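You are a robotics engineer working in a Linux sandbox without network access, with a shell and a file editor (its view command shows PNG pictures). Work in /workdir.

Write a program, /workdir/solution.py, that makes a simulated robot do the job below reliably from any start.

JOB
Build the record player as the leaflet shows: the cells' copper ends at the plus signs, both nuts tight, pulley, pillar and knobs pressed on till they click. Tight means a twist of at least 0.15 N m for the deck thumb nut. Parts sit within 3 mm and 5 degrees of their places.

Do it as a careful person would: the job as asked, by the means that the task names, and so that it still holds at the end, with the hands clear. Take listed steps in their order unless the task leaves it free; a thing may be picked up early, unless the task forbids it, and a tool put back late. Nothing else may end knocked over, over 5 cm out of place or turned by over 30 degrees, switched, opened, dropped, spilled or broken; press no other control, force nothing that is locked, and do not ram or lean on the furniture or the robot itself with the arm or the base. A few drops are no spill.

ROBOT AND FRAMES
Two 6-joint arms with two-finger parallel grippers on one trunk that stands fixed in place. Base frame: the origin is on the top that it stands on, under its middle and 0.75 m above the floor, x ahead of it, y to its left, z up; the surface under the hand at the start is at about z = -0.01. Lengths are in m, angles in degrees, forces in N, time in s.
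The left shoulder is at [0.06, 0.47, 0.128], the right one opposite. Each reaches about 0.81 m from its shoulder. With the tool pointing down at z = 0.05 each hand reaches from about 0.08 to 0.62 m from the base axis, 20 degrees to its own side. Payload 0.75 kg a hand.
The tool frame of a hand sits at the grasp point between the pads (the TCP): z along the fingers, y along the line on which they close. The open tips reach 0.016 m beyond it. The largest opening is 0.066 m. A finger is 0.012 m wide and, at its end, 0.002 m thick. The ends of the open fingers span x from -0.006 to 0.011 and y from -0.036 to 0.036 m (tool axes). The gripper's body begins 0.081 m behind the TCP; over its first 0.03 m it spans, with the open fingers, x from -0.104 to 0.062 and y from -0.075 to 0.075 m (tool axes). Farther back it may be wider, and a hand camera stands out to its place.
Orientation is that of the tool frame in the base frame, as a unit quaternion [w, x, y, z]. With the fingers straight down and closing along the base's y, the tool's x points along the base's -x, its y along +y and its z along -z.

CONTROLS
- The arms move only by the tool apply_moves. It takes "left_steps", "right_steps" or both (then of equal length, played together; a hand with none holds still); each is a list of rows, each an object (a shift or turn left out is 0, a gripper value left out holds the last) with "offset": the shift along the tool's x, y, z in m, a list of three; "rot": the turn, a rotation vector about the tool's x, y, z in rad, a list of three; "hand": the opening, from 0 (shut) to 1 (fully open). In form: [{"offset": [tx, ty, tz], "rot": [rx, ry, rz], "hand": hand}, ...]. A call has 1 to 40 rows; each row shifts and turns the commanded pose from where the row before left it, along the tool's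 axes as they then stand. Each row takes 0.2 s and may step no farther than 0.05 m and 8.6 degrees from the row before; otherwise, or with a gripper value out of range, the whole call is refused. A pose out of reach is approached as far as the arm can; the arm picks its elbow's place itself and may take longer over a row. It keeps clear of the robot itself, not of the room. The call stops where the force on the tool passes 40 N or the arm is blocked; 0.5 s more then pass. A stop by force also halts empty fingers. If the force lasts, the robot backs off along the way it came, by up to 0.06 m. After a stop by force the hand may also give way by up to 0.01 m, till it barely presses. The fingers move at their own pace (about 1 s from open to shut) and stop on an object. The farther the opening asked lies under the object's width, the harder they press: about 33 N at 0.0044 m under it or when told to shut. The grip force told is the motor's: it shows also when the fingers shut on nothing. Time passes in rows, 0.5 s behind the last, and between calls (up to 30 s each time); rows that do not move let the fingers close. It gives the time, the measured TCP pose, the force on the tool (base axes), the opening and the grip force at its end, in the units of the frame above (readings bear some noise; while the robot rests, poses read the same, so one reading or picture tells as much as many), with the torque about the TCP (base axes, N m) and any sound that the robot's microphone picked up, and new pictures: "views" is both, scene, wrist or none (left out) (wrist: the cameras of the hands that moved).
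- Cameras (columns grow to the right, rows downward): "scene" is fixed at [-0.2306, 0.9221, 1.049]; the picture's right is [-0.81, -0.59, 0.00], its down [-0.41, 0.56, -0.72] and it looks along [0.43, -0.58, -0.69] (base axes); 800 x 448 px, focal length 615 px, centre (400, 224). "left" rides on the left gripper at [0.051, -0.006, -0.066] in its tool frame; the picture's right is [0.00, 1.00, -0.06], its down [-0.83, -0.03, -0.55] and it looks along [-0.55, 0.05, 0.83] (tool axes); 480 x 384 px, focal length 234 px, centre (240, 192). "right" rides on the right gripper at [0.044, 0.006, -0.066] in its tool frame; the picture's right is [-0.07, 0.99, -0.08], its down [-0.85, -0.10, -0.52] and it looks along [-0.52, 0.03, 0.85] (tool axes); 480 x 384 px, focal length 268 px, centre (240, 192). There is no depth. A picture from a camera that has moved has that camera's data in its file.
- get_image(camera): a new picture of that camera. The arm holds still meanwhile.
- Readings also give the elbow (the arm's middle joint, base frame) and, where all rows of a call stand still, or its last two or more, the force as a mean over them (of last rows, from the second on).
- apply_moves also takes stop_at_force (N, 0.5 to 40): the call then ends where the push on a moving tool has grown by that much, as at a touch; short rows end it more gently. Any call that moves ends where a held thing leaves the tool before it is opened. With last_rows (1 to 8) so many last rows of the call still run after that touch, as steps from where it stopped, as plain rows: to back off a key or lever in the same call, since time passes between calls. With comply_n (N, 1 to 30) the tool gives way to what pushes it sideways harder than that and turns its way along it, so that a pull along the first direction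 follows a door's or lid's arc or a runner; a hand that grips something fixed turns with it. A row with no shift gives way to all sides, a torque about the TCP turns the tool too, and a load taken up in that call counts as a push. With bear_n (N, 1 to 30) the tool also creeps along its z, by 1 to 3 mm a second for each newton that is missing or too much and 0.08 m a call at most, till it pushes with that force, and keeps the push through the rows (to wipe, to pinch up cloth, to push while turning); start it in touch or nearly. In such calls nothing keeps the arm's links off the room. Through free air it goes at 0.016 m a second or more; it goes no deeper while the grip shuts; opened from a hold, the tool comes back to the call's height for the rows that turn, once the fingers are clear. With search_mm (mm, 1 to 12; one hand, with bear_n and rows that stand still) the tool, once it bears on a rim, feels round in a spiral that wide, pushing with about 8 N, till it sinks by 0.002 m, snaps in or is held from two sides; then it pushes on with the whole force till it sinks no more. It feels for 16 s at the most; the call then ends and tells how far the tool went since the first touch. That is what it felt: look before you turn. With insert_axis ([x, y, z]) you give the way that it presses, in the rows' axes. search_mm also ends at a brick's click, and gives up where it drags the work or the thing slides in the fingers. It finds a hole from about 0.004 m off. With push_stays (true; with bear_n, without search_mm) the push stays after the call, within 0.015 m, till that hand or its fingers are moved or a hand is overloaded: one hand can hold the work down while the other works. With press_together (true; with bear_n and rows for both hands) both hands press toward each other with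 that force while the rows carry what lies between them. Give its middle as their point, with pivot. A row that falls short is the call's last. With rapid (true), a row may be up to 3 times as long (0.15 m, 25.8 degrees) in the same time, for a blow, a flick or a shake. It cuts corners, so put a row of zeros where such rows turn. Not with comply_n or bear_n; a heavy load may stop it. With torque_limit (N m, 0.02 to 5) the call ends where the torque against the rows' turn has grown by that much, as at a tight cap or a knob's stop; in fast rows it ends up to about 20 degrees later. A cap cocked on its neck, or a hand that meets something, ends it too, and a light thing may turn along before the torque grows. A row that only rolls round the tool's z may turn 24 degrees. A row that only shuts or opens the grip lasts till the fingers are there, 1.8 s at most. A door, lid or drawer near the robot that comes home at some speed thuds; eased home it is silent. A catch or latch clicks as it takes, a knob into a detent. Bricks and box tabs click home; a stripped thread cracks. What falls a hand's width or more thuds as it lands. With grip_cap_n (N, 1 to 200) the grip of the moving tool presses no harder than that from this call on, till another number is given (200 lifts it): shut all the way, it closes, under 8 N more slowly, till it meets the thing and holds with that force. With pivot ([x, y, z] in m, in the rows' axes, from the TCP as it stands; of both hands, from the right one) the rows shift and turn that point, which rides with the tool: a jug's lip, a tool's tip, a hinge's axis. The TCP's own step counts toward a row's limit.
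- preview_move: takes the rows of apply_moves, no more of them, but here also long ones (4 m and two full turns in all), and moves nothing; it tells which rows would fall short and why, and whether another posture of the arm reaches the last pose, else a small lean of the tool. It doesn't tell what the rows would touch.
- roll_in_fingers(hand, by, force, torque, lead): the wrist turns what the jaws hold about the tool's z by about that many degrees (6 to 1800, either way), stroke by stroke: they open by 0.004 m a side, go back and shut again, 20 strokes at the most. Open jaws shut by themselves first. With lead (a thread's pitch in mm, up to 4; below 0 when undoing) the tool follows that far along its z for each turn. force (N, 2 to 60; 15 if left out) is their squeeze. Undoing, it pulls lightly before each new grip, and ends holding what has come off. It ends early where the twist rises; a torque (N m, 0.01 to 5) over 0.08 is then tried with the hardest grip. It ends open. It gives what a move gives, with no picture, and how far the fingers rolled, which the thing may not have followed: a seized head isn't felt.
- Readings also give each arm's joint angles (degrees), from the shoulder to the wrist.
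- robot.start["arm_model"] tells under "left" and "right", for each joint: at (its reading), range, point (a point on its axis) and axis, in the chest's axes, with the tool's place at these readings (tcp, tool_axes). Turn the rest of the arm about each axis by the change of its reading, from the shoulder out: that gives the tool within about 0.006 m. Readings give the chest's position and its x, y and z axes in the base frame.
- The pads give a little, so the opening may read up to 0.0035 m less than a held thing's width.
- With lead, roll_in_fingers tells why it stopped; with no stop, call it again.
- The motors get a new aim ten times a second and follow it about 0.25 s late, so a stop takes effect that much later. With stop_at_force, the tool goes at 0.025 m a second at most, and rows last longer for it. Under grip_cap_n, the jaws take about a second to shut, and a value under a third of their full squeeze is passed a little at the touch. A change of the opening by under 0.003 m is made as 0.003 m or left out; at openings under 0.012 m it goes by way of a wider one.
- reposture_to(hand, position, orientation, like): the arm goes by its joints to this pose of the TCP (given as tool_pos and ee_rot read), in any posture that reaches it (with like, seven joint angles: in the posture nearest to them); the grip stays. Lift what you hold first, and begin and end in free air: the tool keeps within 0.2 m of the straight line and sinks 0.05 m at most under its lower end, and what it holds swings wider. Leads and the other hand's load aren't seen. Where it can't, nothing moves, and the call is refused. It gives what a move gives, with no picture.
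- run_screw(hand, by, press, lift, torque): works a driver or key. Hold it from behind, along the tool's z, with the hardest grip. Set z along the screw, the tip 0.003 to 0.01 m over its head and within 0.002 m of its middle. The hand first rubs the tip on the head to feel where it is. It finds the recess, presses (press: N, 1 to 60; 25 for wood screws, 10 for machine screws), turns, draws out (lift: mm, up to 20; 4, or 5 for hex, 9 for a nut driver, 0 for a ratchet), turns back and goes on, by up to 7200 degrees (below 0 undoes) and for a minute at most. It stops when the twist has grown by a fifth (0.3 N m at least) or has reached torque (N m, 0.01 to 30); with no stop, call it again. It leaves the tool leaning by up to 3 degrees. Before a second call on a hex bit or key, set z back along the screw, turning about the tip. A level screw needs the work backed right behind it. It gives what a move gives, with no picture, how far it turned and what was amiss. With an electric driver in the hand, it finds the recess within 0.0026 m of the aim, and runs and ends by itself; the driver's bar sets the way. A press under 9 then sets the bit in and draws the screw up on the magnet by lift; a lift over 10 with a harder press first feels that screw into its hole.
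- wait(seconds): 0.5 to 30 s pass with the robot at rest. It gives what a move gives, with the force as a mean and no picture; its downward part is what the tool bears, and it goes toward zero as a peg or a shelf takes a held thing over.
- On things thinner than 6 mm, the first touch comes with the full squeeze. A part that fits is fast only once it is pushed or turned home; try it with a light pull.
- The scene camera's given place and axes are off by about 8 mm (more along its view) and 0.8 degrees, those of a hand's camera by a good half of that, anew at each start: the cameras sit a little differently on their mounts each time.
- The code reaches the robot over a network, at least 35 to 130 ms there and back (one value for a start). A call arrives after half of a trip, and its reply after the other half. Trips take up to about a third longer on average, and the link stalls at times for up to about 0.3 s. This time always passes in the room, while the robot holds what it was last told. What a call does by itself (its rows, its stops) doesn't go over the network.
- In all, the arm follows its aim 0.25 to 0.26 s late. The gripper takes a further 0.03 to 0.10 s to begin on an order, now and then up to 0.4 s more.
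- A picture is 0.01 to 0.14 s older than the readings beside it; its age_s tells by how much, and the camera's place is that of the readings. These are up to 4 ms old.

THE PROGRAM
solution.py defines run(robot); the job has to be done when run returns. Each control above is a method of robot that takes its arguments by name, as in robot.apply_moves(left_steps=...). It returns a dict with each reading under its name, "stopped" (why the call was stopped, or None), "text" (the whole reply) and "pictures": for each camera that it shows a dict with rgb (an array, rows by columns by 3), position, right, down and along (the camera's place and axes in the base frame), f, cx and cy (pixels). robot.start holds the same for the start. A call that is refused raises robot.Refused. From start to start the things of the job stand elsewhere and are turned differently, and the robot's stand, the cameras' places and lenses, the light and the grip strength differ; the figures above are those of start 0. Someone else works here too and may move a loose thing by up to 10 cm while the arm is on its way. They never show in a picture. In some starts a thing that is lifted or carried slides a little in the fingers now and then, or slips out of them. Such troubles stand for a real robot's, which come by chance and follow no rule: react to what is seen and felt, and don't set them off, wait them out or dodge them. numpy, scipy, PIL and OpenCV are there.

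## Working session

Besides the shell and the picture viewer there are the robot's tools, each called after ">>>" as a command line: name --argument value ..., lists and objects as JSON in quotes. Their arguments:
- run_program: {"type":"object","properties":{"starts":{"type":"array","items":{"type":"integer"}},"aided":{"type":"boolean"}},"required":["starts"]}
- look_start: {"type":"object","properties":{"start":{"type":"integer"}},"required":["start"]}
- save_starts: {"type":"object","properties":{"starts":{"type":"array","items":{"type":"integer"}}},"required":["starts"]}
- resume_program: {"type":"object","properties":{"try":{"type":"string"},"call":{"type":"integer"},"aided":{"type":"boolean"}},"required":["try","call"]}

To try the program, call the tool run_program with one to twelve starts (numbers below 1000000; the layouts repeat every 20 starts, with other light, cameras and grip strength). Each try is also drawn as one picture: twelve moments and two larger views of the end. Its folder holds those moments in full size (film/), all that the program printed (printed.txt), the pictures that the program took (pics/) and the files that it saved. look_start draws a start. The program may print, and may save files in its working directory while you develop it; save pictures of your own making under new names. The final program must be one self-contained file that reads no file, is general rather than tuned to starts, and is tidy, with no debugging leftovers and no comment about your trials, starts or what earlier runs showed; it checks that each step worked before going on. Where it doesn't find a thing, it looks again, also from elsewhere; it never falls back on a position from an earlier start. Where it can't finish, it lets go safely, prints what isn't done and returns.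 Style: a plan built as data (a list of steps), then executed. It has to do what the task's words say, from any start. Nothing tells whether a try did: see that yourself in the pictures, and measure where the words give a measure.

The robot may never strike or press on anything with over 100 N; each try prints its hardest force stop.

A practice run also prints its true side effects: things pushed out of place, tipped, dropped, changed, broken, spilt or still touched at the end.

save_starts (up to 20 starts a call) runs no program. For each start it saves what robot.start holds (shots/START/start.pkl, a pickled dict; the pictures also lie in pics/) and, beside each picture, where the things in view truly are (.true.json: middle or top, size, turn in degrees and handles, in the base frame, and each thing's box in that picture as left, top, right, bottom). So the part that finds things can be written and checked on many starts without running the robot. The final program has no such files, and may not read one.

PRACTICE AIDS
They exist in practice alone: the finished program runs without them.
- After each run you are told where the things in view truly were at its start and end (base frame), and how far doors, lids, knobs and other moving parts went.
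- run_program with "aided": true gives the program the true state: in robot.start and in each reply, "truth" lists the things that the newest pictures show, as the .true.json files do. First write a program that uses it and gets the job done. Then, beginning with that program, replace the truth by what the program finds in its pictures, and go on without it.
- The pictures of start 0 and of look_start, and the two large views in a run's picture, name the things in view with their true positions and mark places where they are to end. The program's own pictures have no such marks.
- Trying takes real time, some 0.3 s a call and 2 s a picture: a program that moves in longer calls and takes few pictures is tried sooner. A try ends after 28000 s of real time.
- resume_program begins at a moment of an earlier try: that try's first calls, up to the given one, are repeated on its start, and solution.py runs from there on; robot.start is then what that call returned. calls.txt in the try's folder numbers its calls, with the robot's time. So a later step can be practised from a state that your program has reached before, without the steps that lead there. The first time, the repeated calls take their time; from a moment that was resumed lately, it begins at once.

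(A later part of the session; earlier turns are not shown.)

```bash
cd /workdir && cat src/70_handle.py && cat src/60_plan.py
```

```text
# ---------------------------------------------------------------------------
# Looking for parts, taking them up and setting them down
# ---------------------------------------------------------------------------

# Hand poses about an arm's own shoulder: bearing toward the middle, radius, height, roll and lean.
PARKED = (-5, 0.23, 0.24, 0, 0)
SURVEY = ((40, 0.36, 0.22, 0, 10), (62, 0.47, 0.19, -50, 10), (68, 0.44, 0.19, 10, -10), (80, 0.35, 0.21, 25, -10),
          (85, 0.26, 0.19, -80, -5), (72, 0.22, 0.21, -5, -15), (52, 0.31, 0.19, 110, -5), (35, 0.21, 0.21, 0, -12),
          (22, 0.30, 0.19, -110, -5), (5, 0.23, 0.20, 30, -5), (0, 0.36, 0.21, -15, -5), (5, 0.48, 0.19, 75, -5),
          (12, 0.48, 0.19, -10, -5), (26, 0.40, 0.20, 0, -10), (42, 0.44, 0.20, -110, -10),
          (55, 0.42, 0.20, 115, -10), (50, 0.52, 0.16, 5, 5), (52, 0.36, 0.16, -25, 25))
SLIP_SCALE = np.repeat((4.5 * MM, 9 * DEG), 3)
SLIP_DOUBT = (0.15, 0.15, 0.05, 0.25, 0.25, 0.25)   # the most support that a slip must gain to be believed


def posture(arm, bearing, radius, height, roll, lean):
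    yaw = -arm.side * bearing * DEG
    place = np.r_[arm.chain.shoulder[:2] + radius * np.array([np.cos(yaw), np.sin(yaw)]), height]
    return arm.chain.joints(pose(place, leaning(yaw - arm.side * roll * DEG, lean * DEG)))


class Handler:
    """Both arms and the scene; one arm works at a time."""

    def __init__(self, robot):
        self.arms = [Arm(robot, name) for name in HANDS]
        self.scene = None
        self.survey_rises = itertools.cycle((0.0, 0.02, 0.01))
        for arm in self.arms:
            arm.confirm_aim()

    def survey(self):
        """Pictures of the whole workplace from well above it, each time from other heights."""
        views, rise = [], next(self.survey_rises)
        for arm in self.arms:
            self.park(arm)
        for arm in self.arms:
            for station in SURVEY:
                arm.go([posture(arm, *np.add(station, (0, 0, rise, 0, 0)))], opening=FULL_OPENING, rest=1)
                views.append(arm.picture())
            self.park(arm)
        return views

    def park(self, arm):
        goal = posture(arm, *PARKED)
        if abs(goal - arm.joints).max() > 3 * DEG:
            arm.go(way_to(self.scene, arm, goal) if self.scene else [goal])

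    def travel(self, arm, tool, **options):
        for other in self.arms:
            if other is not arm:
                self.park(other)
                other.sure_of_aim = False
        arm.go(way_to(self.scene, arm, nearest_reach(arm, tool)), rest=1, **options)
        arm.confirm_aim()

    def look_at(self, points, standoff, count):
        """Pictures of the points from several sides, by the arm that is better placed."""
        options = [(viewpoints(self.scene, arm, points, standoff, count), arm) for arm in self.arms if not arm.held]
        chosen, arm = min(options, key=lambda option: sum(cost - 50 for cost, _ in option[0])
                          + 4 * norm(option[1].tool[:3, 3] - points.mean(0)))
        views = []
        for _, tool in chosen:
            self.travel(arm, tool, opening=FULL_OPENING)
            views.append(arm.picture())
        if not views:
            raise Trouble("no hand camera gets near enough")
        return views

    def look_round(self, place):
        """Pictures of the ground round a place; they also show anew what clutters it."""
        views = self.look_at(np.r_[place[:2], self.scene.ground(place)] + 0.06 * CROSS, 0.17, 4)
        self.scene.note_clutter(views, norm((GRID - place)[..., :2]) < 0.12)
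        return views

    def inspect(self, part, expected=lambda: ()):
        """Measure how a part lies; if it is not there any more, look for it."""
        scene, size = self.scene, norm(np.ptp(part.shape.edges[:, :3], axis=0))
        for _ in range(3):
            sides = 4 if part.kind is KNOB and part.pose[2, 2] < 0.9 else 2
            views = self.look_at(part.corners, min(0.055 + 0.4 * size, 0.15), sides)
            if part.kind not in OUTLINES and scene.plate.distance(part.middle[None])[0] < 0.035:
                scene.sight(scene.plate, views)
            if scene.measure(part, views, expected()):
                return
            last = part.middle
            self.seek(part)
            if part.kind in OUTLINES and norm(part.middle - last) < 3 * MM:
                return
        raise Trouble(f"the {part.kind.name} cannot be made out")

    def seek(self, part):
        """Find a part again: first round its last place, then everywhere."""
        scene, views = self.scene, self.look_round(part.middle)
        if not scene.find_again(part, views, part.middle, 0.16) and not scene.find_again(part, views + self.survey()):
            raise Trouble(f"the {part.kind.name} is lost")

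    def next_leg(self, part, seat_costs):
        """Plan the part's route; a place to set it down is looked at first, and the plan made anew."""
        looked = []
        while True:
            *leg, rest = route(self.scene, self.arms, part, seat_costs)
            if rest is None or any(norm(apply(rest, part.shape.middle) - place) < 0.06 for place in looked):
                return *leg, rest
            looked.append(apply(rest, part.shape.middle))
            self.look_round(looked[-1])

    def follow_up(self, arm, part, height_doubt=0.5):
        """Correct the place of a part under the open hand, as that hand sees it."""
        def fit_from(start):
            trust = trusting(start, np.multiply((1.2, 1.2, height_doubt), MM), np.radians([0.3, 0.3, 2]))
            return fit_shape(part.shape, views, start, trust, (7, 5, 3, 2), self.scene.around(part.middle, part))

        views = [arm.picture()]
        fits = [fit_from(part.pose)] + [fit_from(shifted(part.pose, shift)) for shift in 3 * MM * CROSS]
        fit = max(fits, key=lambda fit: fit.support + 0.15 * (fit is fits[0]))
        if fit.support < (0.2 if part.kind is TONE_ARM else 0.35):
            raise Trouble(f"the {part.kind.name} is not where it was")
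        part.pose = fit.pose

    def hover(self, arm, part, hold, grip):
        self.travel(arm, shifted(part.pose @ grip, HOVER * EZ), opening=hold.width * self.scene.unit + PLAY)
        self.follow_up(arm, part)

    def pick(self, arm, part, hold, grip):
        self.hover(arm, part, hold, grip)
        arm.slide(shifted(part.pose @ grip, 10 * MM * EZ), pace=0.4)
        arm.creep(shifted(part.pose @ grip, 4 * MM * EZ))
        arm.settle(part.pose @ grip, np.multiply((1.8, 1.8, 1.2), MM))
        if not arm.shut_on(hold.width * self.scene.unit):
            raise Trouble(f"the fingers missed the {part.kind.name}")
        arm.held, arm.hold, arm.grip = part, hold, inverse(arm.tool) @ part.pose
        arm.grip[1, 3] -= apply(arm.grip, np.multiply(hold.middle, self.scene.unit))[1]
        self.scene.clutter[part.distance(GRID + part.middle * EZ) < 18 * MM] = 0

    def has_lost(self, arm):
        return arm.opening < arm.hold.width * self.scene.unit - 4.5 * MM

    def check_grip(self, arm, view):
        """Measure how the part sits in the fingers; the less likely a slip, the better it must match the view."""
        def fit_from(side, drop, pitch, yaw):
            start = from_twist(np.r_[side * MM, 0, drop * MM, 0, pitch * DEG, yaw * DEG]) @ before
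            trust = trusting(start, np.multiply((0.08, 0.2, 1.5) if drop else (1, 0.2, 0.2), MM),
                             np.radians([0.5, 4 if abs(pitch) > 10 else 1, 1 if yaw else 0.5]))
            fit = fit_shape(arm.held.shape, views, start, trust, (5, 4, 3, 2))
            slip = to_twist(fit.pose @ inverse(before))
            return fit.support - np.minimum((slip / SLIP_SCALE) ** 2, SLIP_DOUBT).sum(), fit.pose

        if self.has_lost(arm):
            raise Trouble(f"the {arm.held.kind.name} has slipped out")
        pads = pose(BETWEEN_PADS, swing(EZ, -view.tool[2, :3] * (1, 0, 1)))     # its z points the way things fall
        views, before = [view.seen_from(view.tool @ pads)], inverse(pads) @ arm.grip
        spins = (0,) if arm.held.kind.is_round else (-7, -4.5, -3, -1.5, 0, 1.5, 3, 4.5, 7)
        slips = ([(side, 0, 0, 0) for side in (-5, -2.5, 2.5, 5)]
                 + [(0, drop, pitch, 0) for drop in (2, 3.5, 5, 7) for pitch in spins]
                 + [(0, 0, pitch, yaw) for pitch in spins for yaw in spins]
                 + [(0, 0, pitch, 0) for pitch in (-33, -22, -11, 11, 22, 33)])
        after = max(itertools.starmap(fit_from, slips), key=lambda option: option[0])[1]
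        arm.grip = pads @ after
        if angle(before[:3, 2], after[:3, 2]) > 9 * DEG:
            raise Trouble(f"the {arm.held.kind.name} has turned in the fingers")

    def best_turn(self, arm, poses, leave, easy_lean=25 * DEG):
        """Of these poses for the held part, and all their turns if it is round, the one that suits the arm best."""
        part = arm.held
        poses = np.array([where @ pose(rotation=spin) for where in poses
                          for spin in about(2, SPINS if part.kind.is_round else SPINS[:1])])
        costs = tool_costs(self.scene, arm, poses @ inverse(arm.grip), arm.opening + PLAY, self.scene.all_but(part),
                           leave, easy_lean)
        return poses[cheapest(costs, f"the hand cannot bring the {part.kind.name} there")]

    def let_go(self, arm, leave=0.02 * EZ):
        """Take the strain off the part, open the fingers and draw back."""
        arm.held.pose = arm.tool @ arm.grip
        arm.held = None
        arm.creep(arm.tool)
        arm.fingers(arm.hold.width * self.scene.unit + PLAY)
        arm.slide(shifted(arm.tool, leave), pace=0.4)

    def put_down(self, arm, where):
        where = self.best_turn(arm, [where], 0.012 * EZ)
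        self.travel(arm, shifted(where @ inverse(arm.grip), HOVER * EZ))
        self.check_grip(arm, arm.picture())
        arm.slide(shifted(where @ inverse(arm.grip), 4 * MM * EZ), pace=0.4)
        arm.lower(shifted(where @ inverse(arm.grip), -5 * MM * EZ))
        self.let_go(arm)

    def free_hands(self):
        """After trouble: put back what a hand still carries, and let go of anything else."""
        for arm in self.arms:
            if arm.held and self.has_lost(arm):
                part, where, arm.held = arm.held, arm.tool @ arm.grip, None
                part.pose = resting(part.shape, where[:3, :3], np.r_[where[:2, 3], self.scene.ground(where[:3, 3])])
            if arm.held:
                self.put_down(arm, arm.held.pose)
            elif arm.squeeze > 3:
                arm.fingers(arm.opening + PLAY)
# ---------------------------------------------------------------------------
# Planning grips, viewpoints and ways
# ---------------------------------------------------------------------------

SLANTS = (-37, -29, -21, -14, -8, -4, 0, 4, 8, 14, 21, 29, 37, 45)
PITCHES = np.radians(np.add.outer((-180, -90, 0, 90), SLANTS)).ravel()
SPINS = np.radians(np.arange(0, 360, 10))
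PLAY = 10 * MM          # how much wider than a part the fingers open
HOVER = 25 * MM
REGRIP_COST = 4.0


def hand_spheres(arm, opening):
    """Spheres that cover the hand with a margin: centre in the tool frame, and radius."""
    rows = [(0, 0, -125, 42), (0, 0, -165, 42), (0, 0, -200, 48), (45, 0, -100, 25), (-50, 0, -112, 28)]
    rows += [(x, y, -122, 33) for x in (-65, -86) for y in (-12, 12)]
    rows += [(x, y, -93, 20) for x in (-13, 18) for y in range(-64, 65, 16)]
    rows += [(*apply(arm.mount, -8 * MM * EZ) / MM, 25)]
    for side, back in itertools.product((1, -1), (88, 74, 58, 44, 33, 24, 16, 10, 5, 0.6)):
        radius = min(0.9 + 0.307 * back, 20) / 2
        for x in np.linspace(-1.5 - 0.17 * back + radius, 8.8 + 0.28 * back - radius, 3):
            rows.append((x, side * (opening / 2 / MM + radius), FINGERTIP / MM - back, radius + 0.6 + 0.06 * back))
    return np.array(rows) * MM


def foot_gap(arm, joints, opening):
    """How far the fingers stay outside the zone round the arm's foot that the robot keeps them out of."""
    tools = arm.chain.tool(joints)
    fingers = np.array([(0, side * (opening / 2 + 4 * MM), -19 * MM) for side in (1, -1)])
    fingers = fingers @ np.swapaxes(tools[..., :3, :3], -1, -2) + tools[..., None, :3, 3]
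    beside, above = norm((fingers - arm.chain.shoulder)[..., :2]) - 0.093, fingers[..., 2] - 0.088
    return np.hypot(np.maximum(beside, 0), np.maximum(above, 0)).min(-1) - 0.038


def strain(arm, tools, opening):
    """How awkward each tool pose is for the arm, or how like one that has just failed; infinite out of reach."""
    joints = arm.joints_for(tools)
    gap = foot_gap(arm, joints, opening) / MM
    elbow, twist, bend, roll = np.moveaxis(np.degrees(joints), -1, 0)[2:]
    excess = ((56 - elbow) / 12, (42 - elbow) / 4, (elbow - 140) / 15, abs(twist) / 70, (40 - bend) / 15,
              (abs(roll) - 90) / 90, (18 + 2 * arm.refusals - gap) / 4)
    cost = sum(np.maximum(term, 0) ** 2 for term in excess)
    cost += sum(1.5 * np.exp(-(norm(joints - failed) / (30 * DEG)) ** 2) for failed in arm.setbacks)
    span, body = ((tools[..., :3, 3] - back * tools[..., :3, 2] - arm.chain.shoulder)[..., :2]
                  for back in (WRIST_TO_TCP, 0.095))
    to_trunk = -arm.chain.shoulder[:2]
    past_trunk = norm(span * np.clip(span @ to_trunk / dot(span, span), 0, 1)[..., None] - to_trunk) > 0.09
    past_shoulder = abs(norm(body) - 0.128 * np.exp(1j * np.maximum(144 - abs(roll), 0) * DEG)) > 0.082
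    return np.where(arm.reaches(tools) & past_trunk & past_shoulder & (gap > -8), cost, np.inf)


def grips_on(part):
    """Tool poses in the part's frame, by hold, pitch about the closing line and spin about the hold's axis."""
    grips = np.zeros((len(part.kind.holds), len(PITCHES), len(SPINS), 4, 4)) + np.eye(4)
    slant = abs(wrap(4 * PITCHES)) / 4
    for tools, hold in zip(grips, part.kind.holds):
        tools[..., :3, :3] = swing(EZ, hold.axis) @ leaning(SPINS, PITCHES[:, None])
        bites = (hold.bite * part.shape.unit - PAD_HALF * np.sin(slant)) / np.cos(slant)
        tools[..., :3, 3] = (np.multiply(hold.middle, part.shape.unit) - PAD_MIDDLE * tools[..., :3, 0]
                             - (FINGERTIP - bites)[:, None, None] * tools[..., :3, 2])
    return grips


def tool_costs(scene, arm, tools, opening, things, leave, easy_lean=25 * DEG):
    """The cost of each tool pose among these things; the arm must also reach it shifted by `leave`."""
    lean, roll = angle(tools[..., :3, 2], -EZ), np.arcsin(np.clip(tools[..., 2, 1], -1, 1))
    costs = (strain(arm, tools, opening) + strain(arm, tools + pose(leave) - np.eye(4), opening)) / 2
    costs += np.where(lean < 58 * DEG, (lean / easy_lean) ** 2 + (roll / (15 * DEG)) ** 2, np.inf)
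    possible, spheres = np.isfinite(costs), hand_spheres(arm, opening)
    gaps = scene.clearance(tools[possible], spheres, things)
    tight = np.maximum(1 - gaps / (0.6 * MM + 0.5 * spheres[:, 3]), 0).max(1)
    costs[possible] += np.where((gaps > -1.2 * MM - 0.2 * spheres[:, 3]).all(1), 3 * tight ** 3, np.inf)
    return costs


def grip_costs(scene, arm, part, where, leave=0.02 * EZ, easy_lean=25 * DEG):
    """The cost of each grip on the part at this pose."""
    things = scene.all_but(part) + [Thing(part.kind, part.shape, where)]
    tools = where @ grips_on(part)
    costs = np.full(tools.shape[:3], np.inf)
    for rank, hold in enumerate(part.kind.holds):
        spins = hold.one_way * abs(np.cos(SPINS)) < (0.1 if hold.spare else 0.8)
        costs[rank][:, spins] = (
            tool_costs(scene, arm, tools[rank][:, spins], hold.width * scene.unit + PLAY, things, leave, easy_lean)
            + 30 * hold.one_way * np.cos(SPINS[spins]) ** 2 + 3 * rank + 5 * hold.spare)
    return costs


def cheapest(costs, complaint):
    if not np.isfinite(np.min(costs)):
        raise Trouble(complaint)
    return np.unravel_index(np.argmin(costs), np.shape(costs))


def cheapest_grip(arms, part, costs):
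    """The arm, the hold and the grip that cost least."""
    index = cheapest(costs, f"no hand can take the {part.kind.name} as needed")
    return arms[index[0]], part.kind.holds[index[1]], grips_on(part)[index[1:]]


def free_places(scene, part, count=3):
    """Bare, level places ahead of the trunk where the part may be set down."""
    radius = norm(part.shape.edges[:, :3] - part.shape.middle).max()
    ground = scene.ground(GRID)
    points, size = GRID + ground[..., None] * EZ, 2 * int((0.8 * radius + 6 * MM) / GRID_STEP) + 1
    room = np.min([thing.distance(points + 0.03 * EZ) for thing in scene.fixtures + scene.all_but(part)], 0)
    uneven = ndimage.maximum_filter(ground, size) - ndimage.minimum_filter(ground, size)
    cost = (norm(GRID - (0.26, 0, 0)) / 0.15 + 4 * ndimage.maximum_filter(scene.clutter, size) + uneven / (2 * MM)
            + ndimage.maximum_filter(np.maximum(0.029 - room, 0), size + 4) / (4 * MM))
    inside_case = abs(ground - scene.case.pose[2, 3] - FLOOR * scene.unit) < 1e-6
    return [points[cell] for cell in peaks(np.exp(-cost) * ~inside_case * (GRID[..., 0] > 0.15), 0.06, count)]


def resting_poses(scene, part):
    """Poses in which the part may wait for a new grip."""
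    poses = []
    for place, tilt in itertools.product(free_places(scene, part), part.kind.rests):
        for yaw in SPINS[:1] if part.kind.is_round and not tilt else SPINS[::4]:
            rotation = about(2, yaw) @ about(1, tilt * DEG)
            poses.append(resting(part.shape, rotation, place - rotation @ part.shape.middle * (1, 1, 0)))
    return poses


def is_askew(part, where):
    """Whether a part at this pose is too slanted to go straight to its seat."""
    return part.kind not in (CELL, DECK, PLATTER) and abs(wrap(4 * angle(where[:3, 2], EZ))) / 4 > 7 * DEG


def route(scene, arms, part, seat_costs):
    """The next leg of the part's cheapest way to its seat: arm, hold, grip and the pose to rest at (None for the seat).

    `seat_costs` holds the cost of each grip at the seat, for each arm.
    """
    def any_spin(costs):
        all_round = np.array([part.kind.is_round and not hold.one_way for hold in part.kind.holds])
        return np.where(all_round[:, None, None], costs.min(-1, keepdims=True), costs)

    here = np.array([grip_costs(scene, arm, part, part.pose) for arm in arms])
    options = [(here + any_spin(seat_costs) + 20 * is_askew(part, part.pose), None)]
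    if part.kind.rests and options[0][0].min() > REGRIP_COST + 1:
        poses = resting_poses(scene, part)
        regrips = REGRIP_COST * np.array([1 + is_askew(part, where) for where in poses])
        there = any_spin(np.array([[grip_costs(scene, arm, part, where) for arm in arms] for where in poses]))
        flat = there.reshape(len(poses), -1)
        onward = (flat + any_spin(seat_costs).ravel()).min(1) + regrips
        onward = np.minimum(onward, [((flat + costs).min(1) + onward).min() for costs in flat] + regrips)
        options += [(here + costs + rest, where) for costs, rest, where in zip(there, onward, poses)]
    costs, where = min(options, key=lambda option: option[0].min())
    return *cheapest_grip(arms, part, costs), where


def viewpoints(scene, arm, points, standoff, count):
    """Tool poses whose camera sees the points from different sides."""
    point = points.mean(0)
    rotations = leaning(SPINS[::2], np.radians([-30, -15, 0, 15, 30, 45])[:, None]).reshape(-1, 3, 3)
    tools = np.array([pose(point - rotation @ (PAD_MIDDLE, 0, standoff), rotation) for rotation in rotations])
    eyes = (tools @ arm.mount)[:, :3, 3]
    cost = strain(arm, tools, FULL_OPENING) + (angle(tools[:, :3, 2], -EZ) / (40 * DEG)) ** 2
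    cost[scene.clearance(tools, hand_spheres(arm, FULL_OPENING), scene.parts).min(1) < 8 * MM] = np.inf
    cost += [5 * scene.case.hides([point], eye)[0] for eye in eyes]
    cost -= [8 * scene.outlooks[arm].shows(apply(inverse(tool), points)).mean() for tool in tools]
    chosen, joints = [], arm.joints
    while len(chosen) < count and np.isfinite(cost).any():
        best = np.argmin(cost + 0.25 * abs(arm.joints_for(tools) - joints)[:, 5])
        chosen.append((cost[best], tools[best]))
        cost = cost + 4 * np.exp(-(angle(eyes - point, eyes[best] - point) / (28 * DEG)) ** 2)
        joints = arm.joints_for(tools[best])
    return chosen


def nearest_reach(arm, tool, reach=LONGEST_REACH):
    """Joint angles for the tool pose, drawn in toward the shoulder as far as the reach needs."""
    wrist = apply(tool, -WRIST_TO_TCP * EZ) - arm.chain.shoulder
    excess = norm(wrist[:2]) - np.sqrt(max(reach ** 2 - wrist[2] ** 2, 0.2 ** 2))
    return np.clip(arm.joints_for(shifted(tool, -max(excess, 0) * unit(wrist * (1, 1, 0)))), JOINT_LOW, JOINT_HIGH)


def climb(arm, joints, height, reach):
    """Stations from these joint angles up to a height, away from the arm's foot, and there drawn in to a reach."""
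    tool = arm.tool_at(joints)
    rise, outward = max(height - tool[2, 3], 0), unit((tool[:3, 3] - arm.chain.shoulder) * (1, 1, 0))
    crowded = max(0.025 - foot_gap(arm, joints, FULL_OPENING), 0)
    tools = [shifted(tool, step * EZ + np.clip(step - 0.015, 0, crowded) * outward)
             for step in np.linspace(0, rise, 2 + int(rise / 0.015))]
    return [nearest_reach(arm, tool) for tool in tools] + [nearest_reach(arm, tools[-1], reach)]


def way_to(scene, arm, goal):
    """Stations that take the hand and its load up, across and down to these joint angles."""
    spheres = hand_spheres(arm, FULL_OPENING)
    if arm.held:
        points = apply(arm.grip, arm.held.shape.edges[::4, :3])
        spheres = np.vstack([spheres, np.c_[points, np.zeros(len(points))]])
    lowest, options = min(arm.tool[2, 3], arm.tool_at(goal)[2, 3]), []
    for rise, reach in itertools.product((0, 0.025, 0.05, 0.075, 0.1, 0.13, 0.17), (LONGEST_REACH, 0.52, 0.44)):
        up, down = climb(arm, arm.joints, lowest + rise, reach), climb(arm, goal, lowest + rise, reach)[::-1]
        across = up[-2:] + down[:2]
        path = np.vstack([np.linspace(a, b, n) for a, b, n in zip(across, across[1:], (6, 40, 6))])
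        gap = min(scene.clearance(arm.tool_at(path), spheres, scene.all_but(arm.held)).min(),
                  foot_gap(arm, path, FULL_OPENING).min())
        options.append((gap - 0.02 * rise, up + down))
        if gap > 18 * MM:
            break
    gap, stations = max(options, key=lambda option: option[0])
    if gap < -4 * MM:
        raise Trouble(f"the {arm.name} hand has no free way")
    return stations
```

```bash
cd /workdir && cat src/40_arm.py && cat src/00_head.py
```

```text
# ---------------------------------------------------------------------------
# The arms: kinematics, sag and friction, and moves
# ---------------------------------------------------------------------------

UPPER_ARM, UPPER_BEND, FOREARM, WRIST_TO_TCP = 0.30586, 0.19596, 0.3, 0.19977
LONGEST_REACH = 0.593       # with a straighter elbow the readings stray from the truth
JOINT_LOW = np.radians([-170, -100, 30, -120, 12, -171])
JOINT_HIGH = np.radians([170, 67, 156, 120, 123, 171])
STIFFNESS = np.array([70.0, 360, 340, 70, 70, 10])          # N m / rad
FRICTION = np.radians([0.24, 0.2, 0.3, 0.06, 0.07, 0.3])    # the lag of each unloaded joint
FRICTION_PER_LOAD = np.radians([0, 0.06, 0.06, 0, 0, 0])
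WIGGLE = 0.65 * DEG         # a roll that makes the motors take up steps too small to be followed alone
ROW_GRAIN = np.repeat((0.1 * MM, 0.01 * DEG), 3)        # to which the robot rounds a row's shift and turn
TOUCH, FIRM, HARD = 7.0, 30.0, 37.0     # pushes as read (N), of which the joints' friction takes about 3
FULL_OPENING = 0.066
FINGERTIP = 15.9 * MM       # along the tool's z
PAD_MIDDLE, PAD_HALF = 3.7 * MM, 5.1 * MM       # along the tool's x
BETWEEN_PADS = np.array([PAD_MIDDLE, 0, FINGERTIP - 3 * MM])
DOWN = np.diag([-1.0, 1, -1])


def about(axis, angles):
    """Rotations about a coordinate axis, for an array of angles."""
    i, j = (axis + 1) % 3, (axis + 2) % 3
    out = np.zeros(np.shape(angles) + (3, 3))
    out[..., axis, axis] = 1
    out[..., i, i] = out[..., j, j] = np.cos(angles)
    out[..., j, i] = np.sin(angles)
    out[..., i, j] = -out[..., j, i]
    return out


def leaning(yaw, lean=0.0):
    """Tool axes with the fingers down, the camera looking along yaw and the tips swung that way by lean."""
    return about(2, yaw) @ about(1, -np.asarray(lean)) @ DOWN


class Chain:
    """The nominal kinematics of one arm; joints and poses may come in batches."""

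    def __init__(self, shoulder):
        self.shoulder = np.array(shoulder, float)

    def links(self, joints):
        """A point on each joint's axis, the axes, and the tool's pose."""
        q = np.moveaxis(joints, -1, 0)
        waist = about(2, q[0])
        elbow = self.shoulder + UPPER_ARM * (waist @ about(1, q[1] + UPPER_BEND))[..., 2]
        forearm = waist @ about(1, q[1] + q[2]) @ about(2, q[3])
        wrist = elbow + FOREARM * forearm[..., 2]
        tool = np.zeros(q.shape[1:] + (4, 4)) + np.eye(4)
        tool[..., :3, :3] = forearm @ about(1, q[4]) @ about(2, q[5])
        tool[..., :3, 3] = wrist + WRIST_TO_TCP * tool[..., :3, 2]
        shoulder = self.shoulder + 0 * elbow
        axes = waist[..., 2], waist[..., 1], waist[..., 1], forearm[..., 2], forearm[..., 1], tool[..., :3, 2]
        return np.stack([shoulder, shoulder, elbow, wrist, wrist, wrist], -2), np.stack(axes, -2), tool

    def tool(self, joints):
        return self.links(joints)[2]

    def jacobian(self, joints):
        points, axes, tool = self.links(joints)
        return np.c_[np.cross(axes, tool[:3, 3] - points), axes].T

    def gravity(self, joints, load=0.0):
        """The torque of the arm's own weight and of a load (kg) on each joint."""
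        points, axes, tool = self.links(joints)
        shoulder, _, elbow, wrist = points[:4]
        torque = np.zeros(6)
        for kilos, centre, carried_by in ((0.8, shoulder + 0.68 * (elbow - shoulder), 2),
                                          (0.74, elbow + 0.63 * (wrist - elbow), 3),
                                          (0.8, wrist + tool[:3, :3] @ (-0.012, 0, 0.085), 5), (load, tool[:3, 3], 5)):
            torque[:carried_by] += dot(np.cross(centre - points, -9.81 * kilos * EZ), axes)[:carried_by]
        return torque

    def joints(self, tool):
        """Joint angles for a tool pose; out of reach, the elbow comes out straighter than its limit."""
        x, y, z = np.moveaxis(tool[..., :3, 3] - WRIST_TO_TCP * tool[..., :3, 2] - self.shoulder, -1, 0)
        cosine = (x * x + y * y + z * z - UPPER_ARM ** 2 - FOREARM ** 2) / (2 * UPPER_ARM * FOREARM)
        bend = np.arccos(np.clip(cosine, -1, 1))
        lift = np.arctan2(np.hypot(x, y), z) - np.arctan2(FOREARM * np.sin(bend), UPPER_ARM + FOREARM * np.cos(bend))
        waist = np.arctan2(y, x)
        rest = np.swapaxes(about(2, waist) @ about(1, lift + bend), -1, -2) @ tool[..., :3, :3]
        return np.stack([waist, lift - UPPER_BEND, bend + UPPER_BEND,
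                         np.arctan2(rest[..., 1, 2], rest[..., 0, 2]), np.arccos(np.clip(rest[..., 2, 2], -1, 1)),
                         np.arctan2(rest[..., 2, 1], -rest[..., 2, 0])], -1)


class Trouble(Exception):
    """A step did not go as planned; it may be tried again."""


class Resisted(Trouble):
    """A move was stopped by force or torque."""


class Arm:
    """One arm. Joint angles are the motors' readings; poses are true ones, as far as the arm is calibrated."""

    def __init__(self, robot, name):
        self.robot, self.name = robot, name
        model = robot.start["arm_model"][name]
        self.chain = Chain(np.add(model["point"][1], (0, 0, robot.start["chest position"][2])))
        self.side = np.sign(self.chain.shoulder[1])
        self.zero_error = np.zeros(6)       # true joint angles minus their readings
        self.stand_error = self.wrist_error = np.eye(4)
        self.lag = np.zeros((2, 6))         # what the friction model misses, going down and going up
        self.held = self.hold = self.grip = None    # the part in the fingers, by what, and its pose in the tool frame
        self.clicks, self.pops = 0, []      # how often something clicked home, and where something popped loose
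        self.setbacks = []                  # joint angles at which the present step went wrong
        self.refusals = 0                   # how often the robot has kept the hand off its own body
        self.read(robot.start)
        self.guess_aim()
        shot = robot.start["pictures"][name]
        axes = Rotation.from_matrix(np.transpose([shot["right"], shot["down"], shot["along"]])).as_matrix()
        self.mount = inverse(self.tool) @ pose(shot["position"], axes)      # the camera in the tool frame

    def call(self, control, **arguments):
        """Use one of the robot's controls, and note what it heard and met."""
        try:
            reply = getattr(self.robot, control)(**arguments)
        except self.robot.Refused as refusal:
            raise Trouble(f"{control} was refused: {refusal}") from None
        heard = " ".join(line for line in reply["text"].splitlines() if line.startswith("heard"))
        self.clicks += "snap" in heard or "click" in heard
        self.pops += [self.tool[:3, 3]] * ("pop" in heard)
        self.refusals += "robot's body" in reply["text"]
        return reply

    def keep_link(self):
        """Ask something that moves nothing, so that the link does not lie idle through a long computation."""
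        self.call("preview_move", **{self.name + "_steps": [{}]})

    def read(self, reply):
        """Take in a reply; the finely given tool place sharpens the rounded joint angles."""
        value = {key[len(self.name) + 1:]: item for key, item in reply.items() if key.startswith(self.name + "_")}
        self.posture = value["joint angles"]
        rough = np.radians(np.delete(self.posture, 2)) * np.where((1, 0, 0, 1, 0, 1), -self.side, 1)
        tool = self.chain.tool(rough)
        rows = np.vstack([self.chain.jacobian(rough)[:3] / (0.08 * MM), np.eye(6) / (0.03 * DEG)])
        miss = np.r_[(value["tool_pos"] - tool[:3, 3]) / (0.08 * MM), np.zeros(6)]
        self.joints = rough + np.linalg.lstsq(rows, miss, rcond=None)[0]
        self.force = np.array(value.get("mean force", value["ft_force"]), float)
        self.torque = np.array(value["ft_torque"], float)
        self.opening, self.squeeze = value["grip_width"], value["grip_force"]

    @property
    def tool(self):
        return self.tool_at(self.joints)

    @property
    def twist(self):
        """The torque with which the wrist turns clockwise."""
        return -self.torque @ self.tool[:3, 2]

    def tool_at(self, joints):
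        return self.stand_error @ self.chain.tool(joints + self.zero_error) @ self.wrist_error

    def joints_for(self, tool):
        return self.chain.joints(inverse(self.stand_error) @ tool @ inverse(self.wrist_error)) - self.zero_error

    def reaches(self, tool):
        joints = self.joints_for(tool)
        return ((joints > JOINT_LOW) & (joints < JOINT_HIGH)).all(-1)

    def sag(self, joints):
        return self.chain.gravity(joints, self.held.kind.kilos if self.held else 0.0) / STIFFNESS

    def friction(self, joints):
        return FRICTION + FRICTION_PER_LOAD * abs(self.chain.gravity(joints))

    def lead(self, joints, way):
        """How far the aim must lie from these joint angles for each joint to arrive going that way."""
        return way * self.friction(joints) + abs(way) * np.where(way > 0, self.lag[1], self.lag[0]) - self.sag(joints)

    def row_to(self, tool):
        """The row that takes the commanded pose to this one; what rounding leaves over goes into the next row."""
        step = np.rint(to_twist(inverse(self.command) @ tool) / ROW_GRAIN) * ROW_GRAIN
        self.command = self.command @ from_twist(step)
        return {"offset": step[:3].tolist(), "rot": step[3:].tolist()}

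    def send(self, aims, opening=None, rest=0, **options):
        """Lead the motors' aim through these joint angles, one row each unless a step is too long for that."""
        rows, widest = [], (24 if options.get("rapid") else 8) * DEG
        for aim in aims:
            step = to_twist(inverse(self.command) @ self.chain.tool(aim))
            count = int(max(norm(step[:3]) / 0.045, norm(step[3:]) / widest, abs(aim - self.aim).max() / 0.5)) + 1
            rows += [self.row_to(tool) for tool in self.chain.tool(np.linspace(self.aim, aim, count + 1)[1:])]
            self.aim = np.array(aim)
        rows += [{} for _ in range(max(rest, not rows))]
        if opening is not None:
            rows[len(aims) // 3]["hand"] = float(np.clip(opening / FULL_OPENING, 0, 1))
        for first in range(0, len(rows), 40):
            reply = self.call("apply_moves", **{self.name + "_steps": rows[first:first + 40]}, **options)
            self.read(reply)
            if reply["stopped"] or "out of reach" in reply["text"]:
                self.guess_aim()
                reason = reply["stopped"] or f"out of the {self.name} arm's reach"
                raise (Resisted if "force" in reason or "torque" in reason else Trouble)(reason)

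    def guess_aim(self):
        """At the start and after a stop, the motors aim to hold the arm about where it is."""
        self.aim, self.sure_of_aim = self.joints - self.sag(self.joints), False
        self.command = self.chain.tool(self.aim)

    def confirm_aim(self):
        """Rows are relative, so an aim that is in doubt is set anew; the hand must be in free air."""
        if not self.sure_of_aim:
            quaternion = np.roll(Rotation.from_matrix(self.command[:3, :3]).as_quat(), 1)
            self.read(self.call("reposture_to", hand=self.name, position=self.command[:3, 3].tolist(),
                                orientation=quaternion.tolist(), like=list(self.posture)))
            self.sure_of_aim = True

    def aims_along(self, path):
        """Aims that lie ahead of these joint angles by the sag and the friction; and each joint's last run."""
        aims, before, run = [], self.joints, np.zeros(6)
        slack = 0.7 * self.friction(before)
        idle = np.clip(self.aim - before + self.sag(before), -slack, slack)
        for joints in path:
            step = (joints - before) * (abs(joints - before) > 0.025 * DEG)
            run, before = np.where(step * run < 0, 0, run) + step, before + step
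            aims.append(joints + self.lead(joints, np.sign(run)) + idle * (run == 0))
        return np.array(aims), run

    def follow(self, path, **options):
        """Move through free air along joint angles, and learn from where the arm comes to rest."""
        aims, run = self.aims_along(path)
        self.send(aims, **options)
        miss = np.clip(path[-1] - self.joints, -0.5 * DEG, 0.5 * DEG)
        self.lag[(run > 0).astype(int), range(6)] += 0.4 * miss * (abs(run) > 0.3 * DEG) * self.sure_of_aim
        self.lag = np.clip(self.lag, -0.6 * DEG, 0.6 * DEG)

    def nudge(self, aims, push=0.0):
        """Three small steps of the aim, with a downward push on top."""
        bend = -push * self.chain.jacobian(self.joints + self.zero_error)[2] / STIFFNESS
        self.send(aims + bend + np.outer((WIGGLE, -WIGGLE, 0), np.eye(6)[5]))

    def relax(self):
        """Take the pull off the joints."""
        self.send([self.joints - self.sag(self.joints) + self.lag.mean(0)])

    def creep(self, tool, push=0.0):
        """Make for a pose close by, which something may bar."""
        goal = np.clip(self.joints_for(tool), JOINT_LOW, JOINT_HIGH)
        self.nudge(self.aims_along(self.joints + np.outer((0.4, 0.8, 1.0), goal - self.joints))[0], push)

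    def settle(self, tool, tolerance):
        """Creep through free air till the tool is at the pose, or stands on something."""
        beyond = np.zeros(3)
        for _ in range(6):
            self.creep(shifted(tool, beyond))
            miss = (tool - self.tool)[:3, 3]
            if norm(miss / tolerance) < 1 or self.force[2] > 2 * TOUCH:
                break
            beyond += 0.5 * miss

    def lower(self, goal, limit=TOUCH):
        """Creep down to the goal's height, yielding to the sides, unless the push reaches the limit or it clicks.

        Returns the distance that is left.
        """
        push, left, heard, stalled = 0.0, (self.tool - goal)[2, 3], self.clicks, False
        while left > 0 and self.clicks == heard:
            if stalled:
                more = np.clip(min(0.8 * (limit - self.force[2]), self.force[2]), 2.5, 7)
                self.nudge(self.aim, more)
                push += more
            else:
                push = max(push - 3, 0)
                self.creep(pose(self.tool[:3, 3] - 2.5 * MM * EZ, goal[:3, :3]), push)
            before, left = left, (self.tool - goal)[2, 3]
            stalled = before - left < 0.8 * MM
            if stalled and (self.force[2] > limit or push >= 1.5 * limit):
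                break
        return left

    def glide(self, goal, way, push=0.0):
        """Go that way along the line to the goal, uncorrected so that no joint turns back, unless the tool is held up.

        Returns the distance that is left.
        """
        left = (goal - self.tool)[:3, 3] @ way
        marks = np.linspace(left, 0, 1 + max(round(left / (2.5 * MM)), 0))
        for start, end in zip(marks, marks[1:]):
            path = self.joints_for(np.array([shifted(goal, -mark * way) for mark in np.linspace(start, end, 4)]))
            self.nudge([joints + self.lead(joints, np.sign(path[-1] - path[0])) for joints in path[1:]], push)
            left = (goal - self.tool)[:3, 3] @ way
            if left - end > 4 * MM:
                break
        return left

    def go(self, stations, pace=1.0, **options):
        """Move through joint angles at an even pace, easing in and out."""
        corners = [self.joints] + list(stations)
        fine = np.vstack([np.linspace(a, b, 12) for a, b in zip(corners, corners[1:])])
        tools = self.chain.tool(fine)
        turns = Rotation.from_matrix(np.swapaxes(tools[:-1, :3, :3], 1, 2) @ tools[1:, :3, :3]).magnitude()
        shifts = np.diff(tools[:, :3, 3], axis=0) * (1, 1, 2)
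        length = np.r_[0, np.cumsum(np.maximum(norm(shifts) / 0.04, turns / (7 * DEG)) + 1e-9)] / pace
        speed = np.r_[0.4, np.ones(int(length[-1])), 0.6, 0.25, 0.08] if length[-1] > 0.1 else np.array([0.7, 0.3])
        marks = np.cumsum(speed) / speed.sum() * length[-1]
        self.follow(np.transpose([np.interp(marks, length, column) for column in fine.T]), **options)

    def slide(self, tool, **options):
        """Move in a straight line to a tool pose."""
        step = to_twist(inverse(self.tool) @ tool)
        shares = np.linspace(0, 1, 2 + int(norm(step[:3]) / 0.01))[1:]
        stations = [self.joints_for(self.tool @ from_twist(share * step)) for share in shares]
        self.go(np.clip(stations, JOINT_LOW, JOINT_HIGH), **options)

    def fingers(self, opening):
        self.send([], opening=opening, rest=2)

    def shut_on(self, width):
        """Shut the fingers; tells whether they hold something of this width."""
        self.send([], opening=0.0, rest=2)
        if self.opening > width:
            self.send([], rest=3)
        return -4.5 * MM < self.opening - width < 2 * MM

    def picture(self):
        return HandView(self, self.call("get_image", camera=self.name)["pictures"][self.name])


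class HandView(View):
    """A hand camera's picture, with the arm's readings at that moment."""

    def __init__(self, arm, shot):
        super().__init__(shot["rgb"], shot["f"], (shot["cx"], shot["cy"]), arm.mount)
        self.arm, self.joints, self.opening = arm, arm.joints, arm.opening
        self.place()

    def place(self):
        """Apply the arm's present calibration, and mask the fingers."""
        self.pose = self.arm.mount
        self.free = np.ones_like(self.free)
        for side, beam in itertools.product((1, -1), FINGER_BEAMS):
            corners = np.array([(x, side * (self.opening / 2 / MM + y), z)
                                for z, *edges, thick in beam for x in edges for y in (0, thick)]) * MM
            cv2.fillConvexPoly(self.free, cv2.convexHull(np.rint(self.project(corners)).astype(np.int32)), 0)
        self.free = cv2.erode(self.free, np.ones((5, 5)), borderValue=0)
        self.tool = self.arm.tool_at(self.joints)
        self.pose = self.tool @ self.arm.mount


# Cross-sections of a finger's beams and bridge: z, from x, to x, thickness (mm, tool axes).
FINGER_BEAMS = (((15.9, -1.5, 8.8, 0.9), (-5.3, -4.9, 4.7, 8), (-35, -9.6, 0, 16.5), (-62, -15, -5, 19)),
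                ((15.9, -1.5, 8.8, 0.9), (-5.3, 4.7, 14.1, 7.5), (-38, 13.5, 22.5, 17.5)),
                ((-38, 13.5, 22.5, 17.5), (-47, 20, 31, 20), (-60, 20, 31, 20)),
                ((-55, -14, 30, 20), (-70, -14, 24, 20)))
"""Build the record player kit with two soft arms and their hand cameras."""
import copy
import itertools
from contextlib import suppress
from dataclasses import dataclass
from functools import lru_cache

import cv2
import numpy as np
from scipy import ndimage
from scipy.linalg import block_diag
from scipy.spatial.transform import Rotation

MM = 0.001
DEG = np.pi / 180
EX, EY, EZ = np.eye(3)
HANDS = ("left", "right")


# ---------------------------------------------------------------------------
# Poses (4 x 4 matrices) and twists (shift, then rotation vector)
# ---------------------------------------------------------------------------

def dot(a, b):
    return np.einsum("...i,...i->...", a, b)


def norm(v):
    return np.sqrt(dot(v, v))


def unit(v):
    v = np.asarray(v, float)
    return v / np.maximum(norm(v), 1e-12)[..., None]


def angle(a, b):
    return np.arccos(np.clip(dot(unit(a), unit(b)), -1, 1))


def wrap(a):
    return (a + np.pi) % (2 * np.pi) - np.pi


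def heading(v):
    return np.arctan2(v[1], v[0])


def turn(rotvec):
    return cv2.Rodrigues(np.array(rotvec, float))[0]


def rotvec(rotation):
    return Rotation.from_matrix(rotation).as_rotvec()


def swing(a, b):
    """The smallest rotation that takes direction a to direction b."""
    axis = np.cross(a, b)
    if norm(axis) < 1e-9:
        axis = np.cross(a, EX if abs(unit(a)[0]) < 0.9 else EY)
    return turn(unit(axis) * angle(a, b))


def pose(place=(0, 0, 0), rotation=None):
    out = np.eye(4)
    out[:3, 3] = place
    if rotation is not None:
        out[:3, :3] = rotation
    return out


def inverse(frame):
    return pose(-frame[:3, 3] @ frame[:3, :3], frame[:3, :3].T)


def apply(frame, points):
    return np.asarray(points) @ frame[:3, :3].T + frame[:3, 3]


def shifted(frame, shift):
    return pose(frame[:3, 3] + shift, frame[:3, :3])


def turned(frame, rotation, about):
    return pose(about + rotation @ (frame[:3, 3] - about), rotation @ frame[:3, :3])


def from_twist(twist):
    return pose(twist[:3], turn(twist[3:6]))


def to_twist(frame):
    return np.r_[frame[:3, 3], rotvec(frame[:3, :3])]
```

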